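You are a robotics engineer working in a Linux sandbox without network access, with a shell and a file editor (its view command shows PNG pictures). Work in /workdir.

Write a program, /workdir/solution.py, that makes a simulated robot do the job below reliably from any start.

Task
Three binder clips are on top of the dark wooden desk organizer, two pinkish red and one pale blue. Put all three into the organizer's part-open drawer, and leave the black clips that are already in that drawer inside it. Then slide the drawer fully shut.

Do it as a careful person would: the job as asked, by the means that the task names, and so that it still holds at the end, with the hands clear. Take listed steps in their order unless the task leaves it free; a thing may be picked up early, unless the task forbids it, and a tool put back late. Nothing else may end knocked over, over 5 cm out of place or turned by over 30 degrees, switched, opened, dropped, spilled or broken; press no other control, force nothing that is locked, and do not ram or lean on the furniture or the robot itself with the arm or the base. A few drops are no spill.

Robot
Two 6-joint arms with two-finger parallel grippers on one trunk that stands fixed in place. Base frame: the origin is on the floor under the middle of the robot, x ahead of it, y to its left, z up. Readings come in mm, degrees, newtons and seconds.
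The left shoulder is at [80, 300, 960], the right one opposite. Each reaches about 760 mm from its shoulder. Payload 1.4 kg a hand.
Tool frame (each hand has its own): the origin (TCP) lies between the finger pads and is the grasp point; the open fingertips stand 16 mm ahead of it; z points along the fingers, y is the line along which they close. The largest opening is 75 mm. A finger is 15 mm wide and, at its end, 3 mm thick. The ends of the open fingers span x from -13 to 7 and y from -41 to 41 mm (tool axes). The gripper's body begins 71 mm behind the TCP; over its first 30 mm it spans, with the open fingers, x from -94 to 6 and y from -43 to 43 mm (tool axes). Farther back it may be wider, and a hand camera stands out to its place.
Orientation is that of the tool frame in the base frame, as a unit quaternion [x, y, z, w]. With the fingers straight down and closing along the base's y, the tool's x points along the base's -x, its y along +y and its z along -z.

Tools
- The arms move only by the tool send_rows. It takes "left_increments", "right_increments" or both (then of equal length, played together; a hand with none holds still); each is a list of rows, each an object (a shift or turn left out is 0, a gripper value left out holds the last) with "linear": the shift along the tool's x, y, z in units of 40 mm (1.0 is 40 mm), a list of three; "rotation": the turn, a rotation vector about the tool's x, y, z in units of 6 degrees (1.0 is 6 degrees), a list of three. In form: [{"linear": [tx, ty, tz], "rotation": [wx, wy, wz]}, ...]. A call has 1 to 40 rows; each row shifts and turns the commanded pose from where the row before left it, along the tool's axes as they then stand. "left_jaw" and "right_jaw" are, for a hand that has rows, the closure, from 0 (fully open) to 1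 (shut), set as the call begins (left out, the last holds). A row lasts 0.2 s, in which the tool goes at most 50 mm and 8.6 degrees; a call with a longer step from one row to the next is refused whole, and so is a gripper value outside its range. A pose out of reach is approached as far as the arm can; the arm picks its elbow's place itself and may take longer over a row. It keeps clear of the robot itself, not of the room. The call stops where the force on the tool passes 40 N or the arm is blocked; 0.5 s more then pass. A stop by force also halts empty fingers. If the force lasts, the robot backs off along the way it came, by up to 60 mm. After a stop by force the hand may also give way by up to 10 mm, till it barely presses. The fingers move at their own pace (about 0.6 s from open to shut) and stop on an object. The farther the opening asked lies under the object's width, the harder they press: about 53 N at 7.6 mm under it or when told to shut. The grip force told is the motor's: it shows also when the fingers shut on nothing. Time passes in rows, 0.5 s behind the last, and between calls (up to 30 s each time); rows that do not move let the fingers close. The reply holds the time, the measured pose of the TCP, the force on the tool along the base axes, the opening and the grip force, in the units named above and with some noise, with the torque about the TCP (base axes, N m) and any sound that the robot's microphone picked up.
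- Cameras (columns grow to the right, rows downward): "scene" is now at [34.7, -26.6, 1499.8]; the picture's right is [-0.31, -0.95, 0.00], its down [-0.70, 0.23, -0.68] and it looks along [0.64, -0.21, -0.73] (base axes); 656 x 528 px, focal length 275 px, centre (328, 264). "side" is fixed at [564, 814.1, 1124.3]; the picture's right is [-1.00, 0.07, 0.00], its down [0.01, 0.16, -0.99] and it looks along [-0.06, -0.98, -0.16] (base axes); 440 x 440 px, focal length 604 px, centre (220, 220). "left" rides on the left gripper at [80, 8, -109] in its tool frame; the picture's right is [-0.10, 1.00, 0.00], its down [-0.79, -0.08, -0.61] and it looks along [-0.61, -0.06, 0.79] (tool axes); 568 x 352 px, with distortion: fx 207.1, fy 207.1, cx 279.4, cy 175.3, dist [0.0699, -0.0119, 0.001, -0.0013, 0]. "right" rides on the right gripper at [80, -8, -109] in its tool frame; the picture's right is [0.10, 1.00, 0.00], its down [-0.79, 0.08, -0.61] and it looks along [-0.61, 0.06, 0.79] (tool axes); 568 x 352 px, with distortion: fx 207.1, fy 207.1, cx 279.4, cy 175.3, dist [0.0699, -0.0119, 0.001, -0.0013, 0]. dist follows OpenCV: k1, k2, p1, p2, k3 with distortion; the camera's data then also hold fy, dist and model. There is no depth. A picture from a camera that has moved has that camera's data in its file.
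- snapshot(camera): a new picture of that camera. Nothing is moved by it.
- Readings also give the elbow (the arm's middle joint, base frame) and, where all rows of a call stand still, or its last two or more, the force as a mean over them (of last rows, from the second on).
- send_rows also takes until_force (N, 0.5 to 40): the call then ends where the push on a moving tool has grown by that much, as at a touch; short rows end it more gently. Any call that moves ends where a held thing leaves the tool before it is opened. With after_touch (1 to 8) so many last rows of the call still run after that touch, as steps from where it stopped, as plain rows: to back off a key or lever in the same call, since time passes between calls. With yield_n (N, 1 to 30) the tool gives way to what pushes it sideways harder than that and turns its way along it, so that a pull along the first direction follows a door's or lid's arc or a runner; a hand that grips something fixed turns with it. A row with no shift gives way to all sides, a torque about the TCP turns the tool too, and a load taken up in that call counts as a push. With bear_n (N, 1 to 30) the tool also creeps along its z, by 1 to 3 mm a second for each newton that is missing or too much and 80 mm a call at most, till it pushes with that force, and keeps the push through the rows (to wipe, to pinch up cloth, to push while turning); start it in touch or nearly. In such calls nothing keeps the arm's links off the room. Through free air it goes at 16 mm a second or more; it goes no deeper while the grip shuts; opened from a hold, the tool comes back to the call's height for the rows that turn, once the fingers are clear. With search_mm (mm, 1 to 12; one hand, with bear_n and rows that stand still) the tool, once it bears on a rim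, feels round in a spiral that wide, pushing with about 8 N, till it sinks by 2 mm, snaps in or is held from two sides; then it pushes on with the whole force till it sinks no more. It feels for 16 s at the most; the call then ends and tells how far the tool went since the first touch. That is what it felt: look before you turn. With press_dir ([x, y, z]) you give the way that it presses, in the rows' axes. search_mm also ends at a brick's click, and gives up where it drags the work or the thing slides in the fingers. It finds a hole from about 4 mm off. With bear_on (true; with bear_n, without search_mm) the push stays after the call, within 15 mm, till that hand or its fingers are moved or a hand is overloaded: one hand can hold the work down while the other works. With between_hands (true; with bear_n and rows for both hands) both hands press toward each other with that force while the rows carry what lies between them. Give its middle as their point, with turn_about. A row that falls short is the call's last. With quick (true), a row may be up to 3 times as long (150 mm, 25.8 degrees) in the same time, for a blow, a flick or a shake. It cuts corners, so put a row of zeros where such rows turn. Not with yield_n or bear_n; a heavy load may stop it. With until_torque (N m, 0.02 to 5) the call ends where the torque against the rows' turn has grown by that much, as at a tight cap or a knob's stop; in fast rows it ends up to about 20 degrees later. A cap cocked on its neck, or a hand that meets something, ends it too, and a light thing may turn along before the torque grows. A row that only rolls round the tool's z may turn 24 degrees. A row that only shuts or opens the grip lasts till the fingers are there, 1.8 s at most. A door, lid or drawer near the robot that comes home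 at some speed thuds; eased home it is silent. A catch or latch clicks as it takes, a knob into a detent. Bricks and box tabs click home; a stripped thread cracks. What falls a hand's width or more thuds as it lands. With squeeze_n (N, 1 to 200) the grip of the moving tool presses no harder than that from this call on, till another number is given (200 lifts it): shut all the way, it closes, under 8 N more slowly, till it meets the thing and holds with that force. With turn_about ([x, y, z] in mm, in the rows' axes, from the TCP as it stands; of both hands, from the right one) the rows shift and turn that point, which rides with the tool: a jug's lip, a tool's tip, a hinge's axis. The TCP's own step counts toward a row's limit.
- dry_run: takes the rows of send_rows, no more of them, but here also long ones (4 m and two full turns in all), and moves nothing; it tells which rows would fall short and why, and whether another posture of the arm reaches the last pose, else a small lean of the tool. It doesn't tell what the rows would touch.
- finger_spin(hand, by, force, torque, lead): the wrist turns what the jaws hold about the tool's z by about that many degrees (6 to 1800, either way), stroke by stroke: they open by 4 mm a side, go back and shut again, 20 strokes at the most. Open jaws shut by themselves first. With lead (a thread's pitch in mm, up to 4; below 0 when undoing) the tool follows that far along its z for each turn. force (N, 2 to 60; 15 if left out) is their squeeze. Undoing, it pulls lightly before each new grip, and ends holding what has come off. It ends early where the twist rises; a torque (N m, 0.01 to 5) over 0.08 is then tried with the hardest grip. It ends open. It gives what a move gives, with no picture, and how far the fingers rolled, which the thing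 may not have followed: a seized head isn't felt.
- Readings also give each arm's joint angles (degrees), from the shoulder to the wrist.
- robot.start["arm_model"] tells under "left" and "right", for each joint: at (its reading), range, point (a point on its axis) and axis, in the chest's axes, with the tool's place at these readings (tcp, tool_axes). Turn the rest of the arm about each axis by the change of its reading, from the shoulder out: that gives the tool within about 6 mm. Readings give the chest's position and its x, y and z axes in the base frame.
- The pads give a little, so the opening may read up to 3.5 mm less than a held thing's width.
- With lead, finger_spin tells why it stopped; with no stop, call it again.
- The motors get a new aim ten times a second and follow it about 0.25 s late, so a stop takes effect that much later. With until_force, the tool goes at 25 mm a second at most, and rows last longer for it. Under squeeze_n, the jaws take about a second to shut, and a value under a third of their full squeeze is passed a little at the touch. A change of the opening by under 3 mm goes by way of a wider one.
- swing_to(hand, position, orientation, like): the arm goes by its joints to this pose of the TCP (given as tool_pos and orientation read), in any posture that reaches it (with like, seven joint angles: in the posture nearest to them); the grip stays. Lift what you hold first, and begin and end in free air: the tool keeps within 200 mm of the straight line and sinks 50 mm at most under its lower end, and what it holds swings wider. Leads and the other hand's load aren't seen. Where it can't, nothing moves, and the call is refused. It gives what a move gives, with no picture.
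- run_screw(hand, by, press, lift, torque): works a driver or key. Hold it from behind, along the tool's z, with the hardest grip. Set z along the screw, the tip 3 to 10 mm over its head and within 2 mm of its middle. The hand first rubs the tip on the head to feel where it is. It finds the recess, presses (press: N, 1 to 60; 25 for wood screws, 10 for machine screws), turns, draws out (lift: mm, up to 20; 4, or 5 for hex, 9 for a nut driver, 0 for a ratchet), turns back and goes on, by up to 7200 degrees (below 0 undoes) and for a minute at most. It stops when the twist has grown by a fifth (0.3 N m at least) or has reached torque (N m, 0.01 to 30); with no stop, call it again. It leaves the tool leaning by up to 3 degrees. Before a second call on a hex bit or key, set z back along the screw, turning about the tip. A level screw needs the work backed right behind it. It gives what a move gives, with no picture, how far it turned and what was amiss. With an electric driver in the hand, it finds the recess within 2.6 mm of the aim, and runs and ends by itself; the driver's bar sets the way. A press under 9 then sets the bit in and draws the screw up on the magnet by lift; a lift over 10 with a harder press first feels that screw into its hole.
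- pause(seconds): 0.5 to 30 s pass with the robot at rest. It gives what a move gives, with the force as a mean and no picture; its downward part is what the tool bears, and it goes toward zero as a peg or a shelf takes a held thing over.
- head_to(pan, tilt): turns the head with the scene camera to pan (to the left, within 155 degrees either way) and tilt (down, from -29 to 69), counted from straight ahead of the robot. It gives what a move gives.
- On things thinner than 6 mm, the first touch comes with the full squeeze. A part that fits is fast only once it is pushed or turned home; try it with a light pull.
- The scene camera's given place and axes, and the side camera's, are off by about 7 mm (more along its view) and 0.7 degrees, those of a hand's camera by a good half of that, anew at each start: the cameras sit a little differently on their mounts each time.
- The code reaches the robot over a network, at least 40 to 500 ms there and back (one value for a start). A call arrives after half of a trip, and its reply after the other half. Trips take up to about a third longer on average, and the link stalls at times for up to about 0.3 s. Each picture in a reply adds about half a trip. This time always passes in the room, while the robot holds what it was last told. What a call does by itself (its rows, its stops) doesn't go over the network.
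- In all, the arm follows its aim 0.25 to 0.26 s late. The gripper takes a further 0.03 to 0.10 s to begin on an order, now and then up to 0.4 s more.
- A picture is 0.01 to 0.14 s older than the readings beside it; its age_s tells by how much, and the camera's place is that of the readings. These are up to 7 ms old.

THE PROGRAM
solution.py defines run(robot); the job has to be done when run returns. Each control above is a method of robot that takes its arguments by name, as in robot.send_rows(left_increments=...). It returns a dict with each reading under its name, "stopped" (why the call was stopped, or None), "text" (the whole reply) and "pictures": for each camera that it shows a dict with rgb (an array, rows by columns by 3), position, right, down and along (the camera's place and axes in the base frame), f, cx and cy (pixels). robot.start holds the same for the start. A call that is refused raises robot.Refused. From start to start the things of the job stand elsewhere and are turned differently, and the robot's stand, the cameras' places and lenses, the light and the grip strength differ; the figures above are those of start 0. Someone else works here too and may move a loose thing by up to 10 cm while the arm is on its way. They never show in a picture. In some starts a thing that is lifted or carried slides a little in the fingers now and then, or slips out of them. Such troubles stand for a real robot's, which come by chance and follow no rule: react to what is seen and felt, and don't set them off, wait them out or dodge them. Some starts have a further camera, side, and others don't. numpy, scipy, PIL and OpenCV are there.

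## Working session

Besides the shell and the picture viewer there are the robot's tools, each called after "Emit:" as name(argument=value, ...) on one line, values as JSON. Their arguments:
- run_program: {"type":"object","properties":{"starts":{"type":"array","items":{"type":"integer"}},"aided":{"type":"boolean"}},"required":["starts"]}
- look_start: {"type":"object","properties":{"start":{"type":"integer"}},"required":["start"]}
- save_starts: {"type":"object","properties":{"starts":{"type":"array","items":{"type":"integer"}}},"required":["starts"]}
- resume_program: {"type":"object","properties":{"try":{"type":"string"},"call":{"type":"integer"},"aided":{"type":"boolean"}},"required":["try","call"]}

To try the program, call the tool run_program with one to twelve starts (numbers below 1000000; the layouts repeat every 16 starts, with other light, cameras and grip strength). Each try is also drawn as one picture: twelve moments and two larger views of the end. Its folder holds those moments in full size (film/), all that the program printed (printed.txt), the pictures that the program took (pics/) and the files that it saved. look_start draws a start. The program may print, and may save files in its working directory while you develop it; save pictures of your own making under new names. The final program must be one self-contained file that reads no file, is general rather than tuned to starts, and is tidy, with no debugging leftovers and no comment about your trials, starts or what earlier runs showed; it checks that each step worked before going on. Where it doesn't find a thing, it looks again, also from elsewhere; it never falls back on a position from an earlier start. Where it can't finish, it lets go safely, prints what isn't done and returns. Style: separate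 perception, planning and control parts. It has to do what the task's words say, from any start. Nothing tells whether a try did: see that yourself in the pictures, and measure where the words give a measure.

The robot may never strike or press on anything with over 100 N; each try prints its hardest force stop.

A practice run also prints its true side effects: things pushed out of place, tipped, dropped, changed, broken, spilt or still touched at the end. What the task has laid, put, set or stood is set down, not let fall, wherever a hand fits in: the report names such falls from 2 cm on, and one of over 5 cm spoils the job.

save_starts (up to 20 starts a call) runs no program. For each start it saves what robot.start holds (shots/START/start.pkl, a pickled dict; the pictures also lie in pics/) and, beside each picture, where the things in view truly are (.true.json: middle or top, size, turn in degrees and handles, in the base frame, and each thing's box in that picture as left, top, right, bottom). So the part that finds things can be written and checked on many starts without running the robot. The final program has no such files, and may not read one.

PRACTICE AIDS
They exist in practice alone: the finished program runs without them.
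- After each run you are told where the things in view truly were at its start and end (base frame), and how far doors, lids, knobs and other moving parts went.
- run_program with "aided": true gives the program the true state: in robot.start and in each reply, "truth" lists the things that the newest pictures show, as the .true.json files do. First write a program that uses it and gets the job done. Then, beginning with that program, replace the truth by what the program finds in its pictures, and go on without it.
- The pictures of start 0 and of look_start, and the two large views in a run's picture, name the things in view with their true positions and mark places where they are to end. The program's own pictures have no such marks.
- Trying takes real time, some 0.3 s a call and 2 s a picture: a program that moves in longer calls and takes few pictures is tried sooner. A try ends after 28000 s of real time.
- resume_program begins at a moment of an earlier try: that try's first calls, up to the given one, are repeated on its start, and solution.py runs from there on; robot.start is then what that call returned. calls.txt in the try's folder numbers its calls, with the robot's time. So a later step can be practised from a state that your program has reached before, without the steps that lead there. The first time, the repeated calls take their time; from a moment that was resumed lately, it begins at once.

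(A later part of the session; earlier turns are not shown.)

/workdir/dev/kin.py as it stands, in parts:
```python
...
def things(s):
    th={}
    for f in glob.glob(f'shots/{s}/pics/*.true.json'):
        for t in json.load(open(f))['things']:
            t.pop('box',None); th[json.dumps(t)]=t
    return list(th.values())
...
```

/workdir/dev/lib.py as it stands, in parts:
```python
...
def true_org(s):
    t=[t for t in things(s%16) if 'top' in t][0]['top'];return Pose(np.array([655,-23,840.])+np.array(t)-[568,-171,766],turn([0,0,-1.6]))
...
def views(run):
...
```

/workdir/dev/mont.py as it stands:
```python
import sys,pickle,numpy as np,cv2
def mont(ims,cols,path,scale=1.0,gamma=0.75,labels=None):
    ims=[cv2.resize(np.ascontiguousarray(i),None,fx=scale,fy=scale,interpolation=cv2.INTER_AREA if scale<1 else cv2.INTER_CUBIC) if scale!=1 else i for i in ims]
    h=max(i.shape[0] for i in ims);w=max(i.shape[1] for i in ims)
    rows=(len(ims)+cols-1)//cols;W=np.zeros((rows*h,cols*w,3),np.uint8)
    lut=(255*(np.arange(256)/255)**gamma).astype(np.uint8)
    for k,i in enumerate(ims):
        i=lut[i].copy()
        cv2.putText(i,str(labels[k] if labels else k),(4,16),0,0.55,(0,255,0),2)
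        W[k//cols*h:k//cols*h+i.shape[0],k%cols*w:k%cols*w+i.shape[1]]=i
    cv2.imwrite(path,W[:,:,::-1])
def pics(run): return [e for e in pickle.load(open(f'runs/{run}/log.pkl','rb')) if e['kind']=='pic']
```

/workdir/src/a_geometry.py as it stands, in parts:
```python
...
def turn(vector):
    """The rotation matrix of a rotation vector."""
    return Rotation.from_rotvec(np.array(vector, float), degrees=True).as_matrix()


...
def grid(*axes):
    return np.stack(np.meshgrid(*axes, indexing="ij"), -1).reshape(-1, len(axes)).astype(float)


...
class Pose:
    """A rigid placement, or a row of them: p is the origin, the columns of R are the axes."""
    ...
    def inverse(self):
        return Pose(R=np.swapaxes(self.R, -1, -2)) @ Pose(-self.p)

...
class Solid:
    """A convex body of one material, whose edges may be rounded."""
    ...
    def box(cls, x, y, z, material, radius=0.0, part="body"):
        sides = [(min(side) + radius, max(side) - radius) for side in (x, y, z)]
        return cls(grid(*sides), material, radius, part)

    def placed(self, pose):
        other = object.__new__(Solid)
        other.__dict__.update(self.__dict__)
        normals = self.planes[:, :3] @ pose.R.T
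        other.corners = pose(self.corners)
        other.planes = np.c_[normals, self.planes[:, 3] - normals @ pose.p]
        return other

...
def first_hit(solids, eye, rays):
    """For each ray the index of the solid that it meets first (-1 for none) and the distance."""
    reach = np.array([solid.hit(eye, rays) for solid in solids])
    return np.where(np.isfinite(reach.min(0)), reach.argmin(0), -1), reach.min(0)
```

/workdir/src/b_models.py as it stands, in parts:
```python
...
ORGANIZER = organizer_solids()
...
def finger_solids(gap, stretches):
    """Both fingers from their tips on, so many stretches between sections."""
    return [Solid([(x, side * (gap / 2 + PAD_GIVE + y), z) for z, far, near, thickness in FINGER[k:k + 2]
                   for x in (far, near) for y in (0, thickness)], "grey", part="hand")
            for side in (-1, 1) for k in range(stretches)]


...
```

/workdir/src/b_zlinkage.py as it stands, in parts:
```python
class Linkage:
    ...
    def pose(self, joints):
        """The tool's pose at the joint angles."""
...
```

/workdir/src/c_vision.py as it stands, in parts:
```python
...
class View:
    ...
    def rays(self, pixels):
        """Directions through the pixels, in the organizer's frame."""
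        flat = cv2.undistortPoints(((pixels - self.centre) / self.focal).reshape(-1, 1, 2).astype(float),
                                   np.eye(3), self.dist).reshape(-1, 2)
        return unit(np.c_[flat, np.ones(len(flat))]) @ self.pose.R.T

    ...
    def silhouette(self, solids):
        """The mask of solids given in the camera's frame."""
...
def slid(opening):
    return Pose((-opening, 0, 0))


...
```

View /workdir/v/a.png

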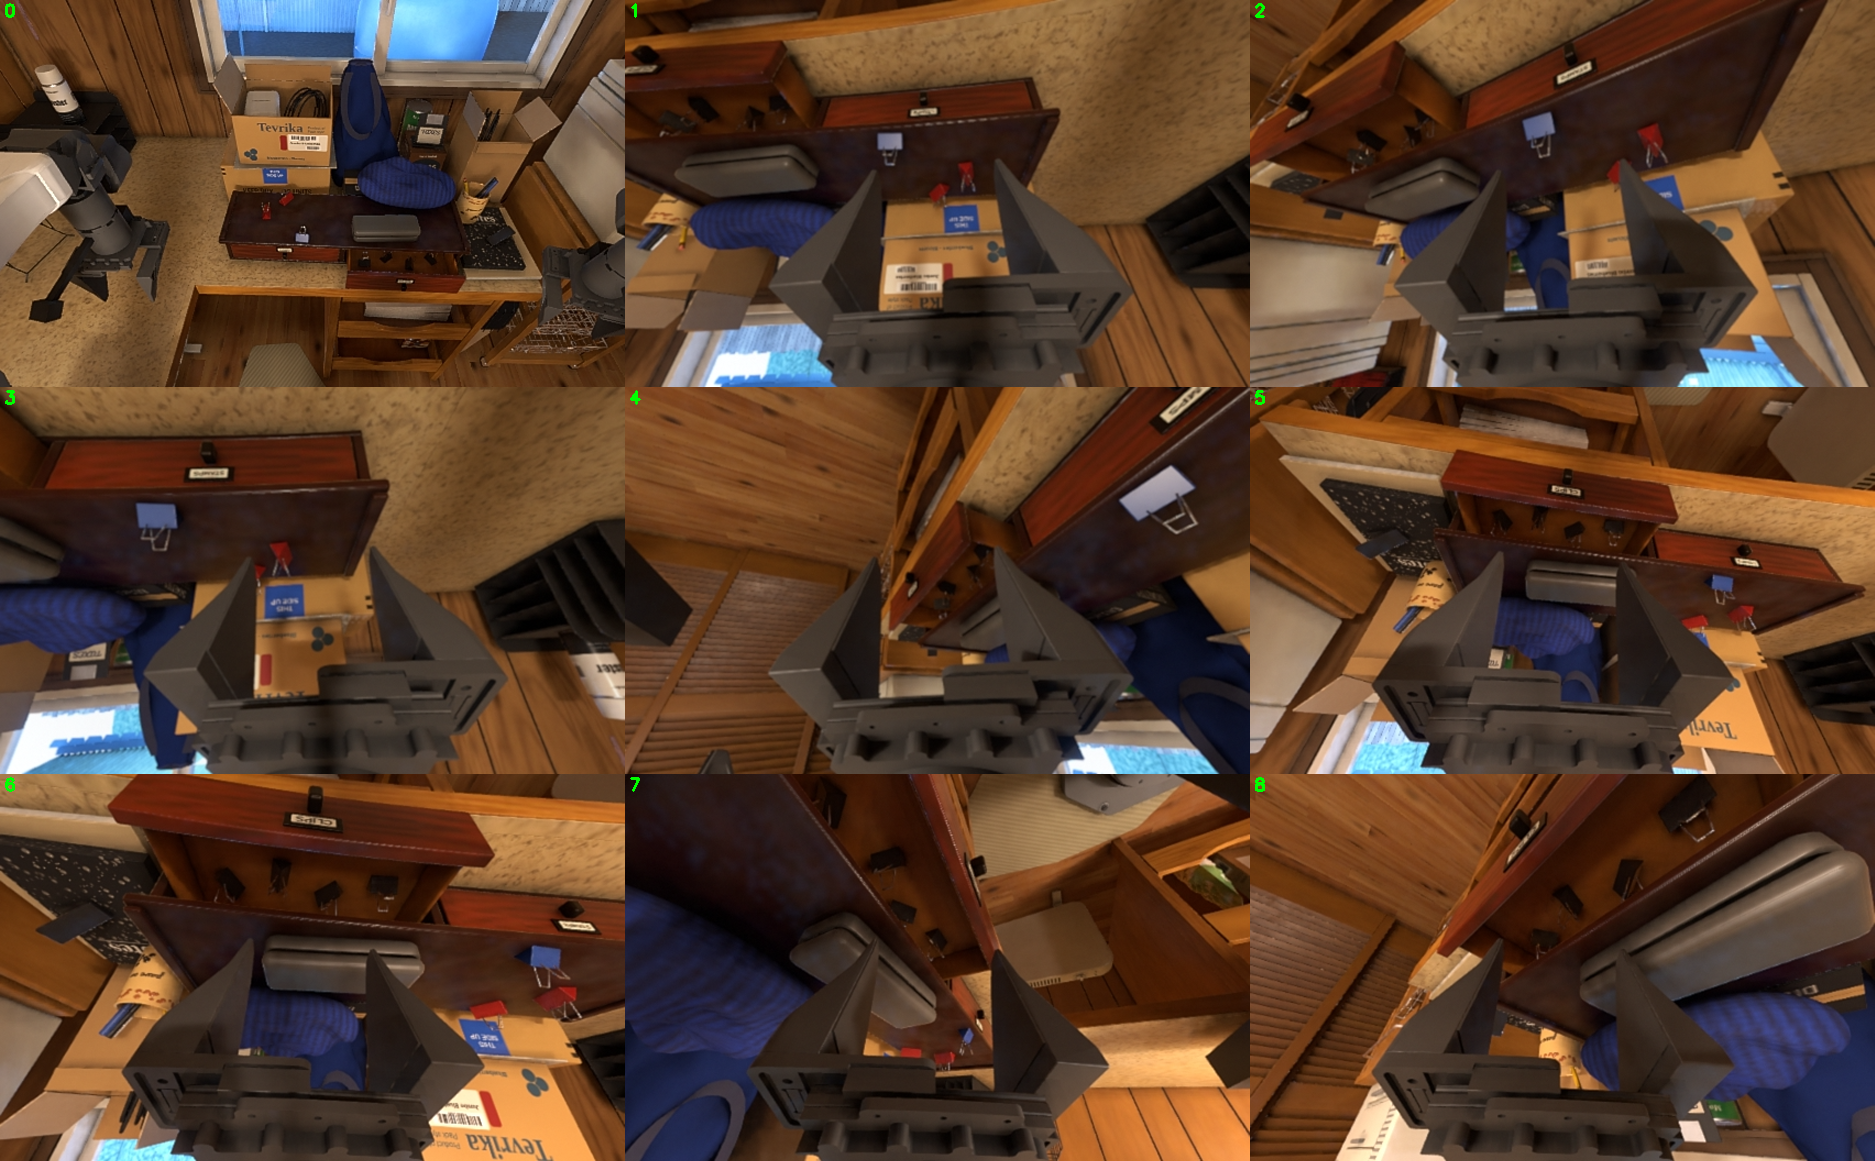

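```bash
cd /workdir; cat >> dev/lib.py <<'E'
def prism(l,mat='red'): return Solid([(x,y,z) for x in (-l/2,l/2) for y,z in ((-10.75,0),(10.75,0),(-.6,18.3),(.6,18.3))],mat,part='clip')
def true_clips(s):
    O=true_org(s).inverse();out=[]
    for t in things(s%16):
        if t['name']=='binder clip' and t['centre'][2]>830: out.append(('red' if t['size'][0]>36 else 'blue',Pose(O(t['centre'])*[1,1,0],turn([0,0,t['yaw']+1.6]))))
    for x,y,a in ((-90,-180.6,-8),(-90,-60.5,-88),(-70,-120,-48),(-69,-240,32)): out.append(('black',Pose((x,y,-74),turn([0,0,a]))))
    return out
SUR=(100,101,102,103,106,107,110,113)
E
cat > /tmp/t5.py <<'E'
import sys; sys.path.insert(0,'dev')
from lib import *
D={k:[] for k in ('red','blue','black','dark','inner','desk','front','finger','case')}
for s in SUR:
    for i,v in enumerate(views(f'009_start{s}')):
        cl=true_clips(s);names=[]
        sol=[x.placed(slid(80) if x.part=='drawer' else Pose()) for x in ORGANIZER]+[prism(41 if c=='red' else 32,c).placed(P) for c,P in cl]+[Solid.box((-76,-14),(-188,-22),(0,40),'case',8)]
        px=grid(np.arange(v.size[0]),np.arange(v.size[1]));k,d=first_hit(sol,v.pose.p,v.rays(px))
        lab=k.reshape(v.size).T;pt=(v.pose.p+v.rays(px)*np.minimum(d,5e3)[:,None]).reshape(*v.size,3).transpose(1,0,2)
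        for j,so in enumerate(sol):
            if so.material in D:
                m=(lab==j)&(v.free>0)
                if so.material=='dark': m&=(pt[...,2]>-2)&((pt[...,1]>0)|(pt[...,0]<0))
                if so.material=='desk': m&=(pt[...,0]<-90)&(pt[...,1]<300)
                m=cv2.erode(m.astype(np.uint8),np.ones((3,3) if so.part=='clip' else (7,7),np.uint8))>0
                a=v.rgb[m];D[so.material].append(a[::max(1,len(a)//300)])
        if i:
            m=cv2.erode(v.silhouette([x.placed(v.inc) for x in finger_solids(75,3)]),np.ones((5,5),np.uint8))>0
            D['finger'].append(v.rgb[m][::50])
            if i in(1,5): print(s,i,np.median(v.rgb[m],0),np.median(D['desk'][-1],0) if len(D['desk'][-1]) else '')
D={k:np.vstack(v) for k,v in D.items()};pickle.dump(D,open('/tmp/D.pkl','wb'))
col=dict(red=(255,0,0),blue=(0,80,255),black=(0,0,0),dark=(150,0,150),inner=(0,160,0),desk=(220,200,0),front=(255,140,0),finger=(128,128,128),case=(0,200,200))
W=np.full((800,1800,3),255,np.uint8)
for k in ('desk','finger','case','dark','inner','front','black','red','blue'):
    a=D[k];a=a[np.random.default_rng(0).permutation(len(a))[:5000]]+3;l=np.log(a);u=l[:,0]-l[:,1];w=l[:,2]-l[:,1];b=l.max(1)
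    for X,Y in (((u+1)*200,400-w*200),(600+(u+1)*200,800-(b-2)*200),(1200+(w+2)*180,800-(b-2)*200)):
        for x,y in zip(X.astype(int),Y.astype(int)): cv2.circle(W,(x,y),1,col[k],-1)
for x in (200,400,800,1000,1380,1560,1740): cv2.line(W,(x,0),(x,800),(200,200,200))
for y in (200,400,600): cv2.line(W,(0,y),(1800,y),(200,200,200))
cv2.imwrite('v/a.png',W[...,::-1])
E
python /tmp/t5.py
```

```text
100 1 [60. 47. 39.] [169.  107.5  58. ]
100 5 [53. 43. 37.] [173.  117.   65.5]
101 1 [47. 40. 38.] [146. 103.  59.]
101 5 [57. 44. 35.] [183. 122.  69.]
102 1 [43. 36. 32.] [142.  99.  56.]
102 5 [65. 59. 53.] [180. 126.  69.]
103 1 [68. 54. 49.] [228.  159.5  90.5]
103 5 [79. 60. 49.] [252. 175. 100.]
106 1 [52. 44. 38.] [160. 115.  64.]
106 5 [44. 33. 26.] [169. 114.  61.]
107 1 [51. 40. 33.] [171. 113.  63.]
107 5 [60. 48. 42.] [179.  114.   62.5]
110 1 [52. 39. 31.] [180. 123.  65.]
110 5 [81. 64. 52.] [227. 148.  79.]
113 1 [50. 38. 33.] [171. 114.  65.]
113 5 [51. 38. 30.] [179. 115.  64.]
```

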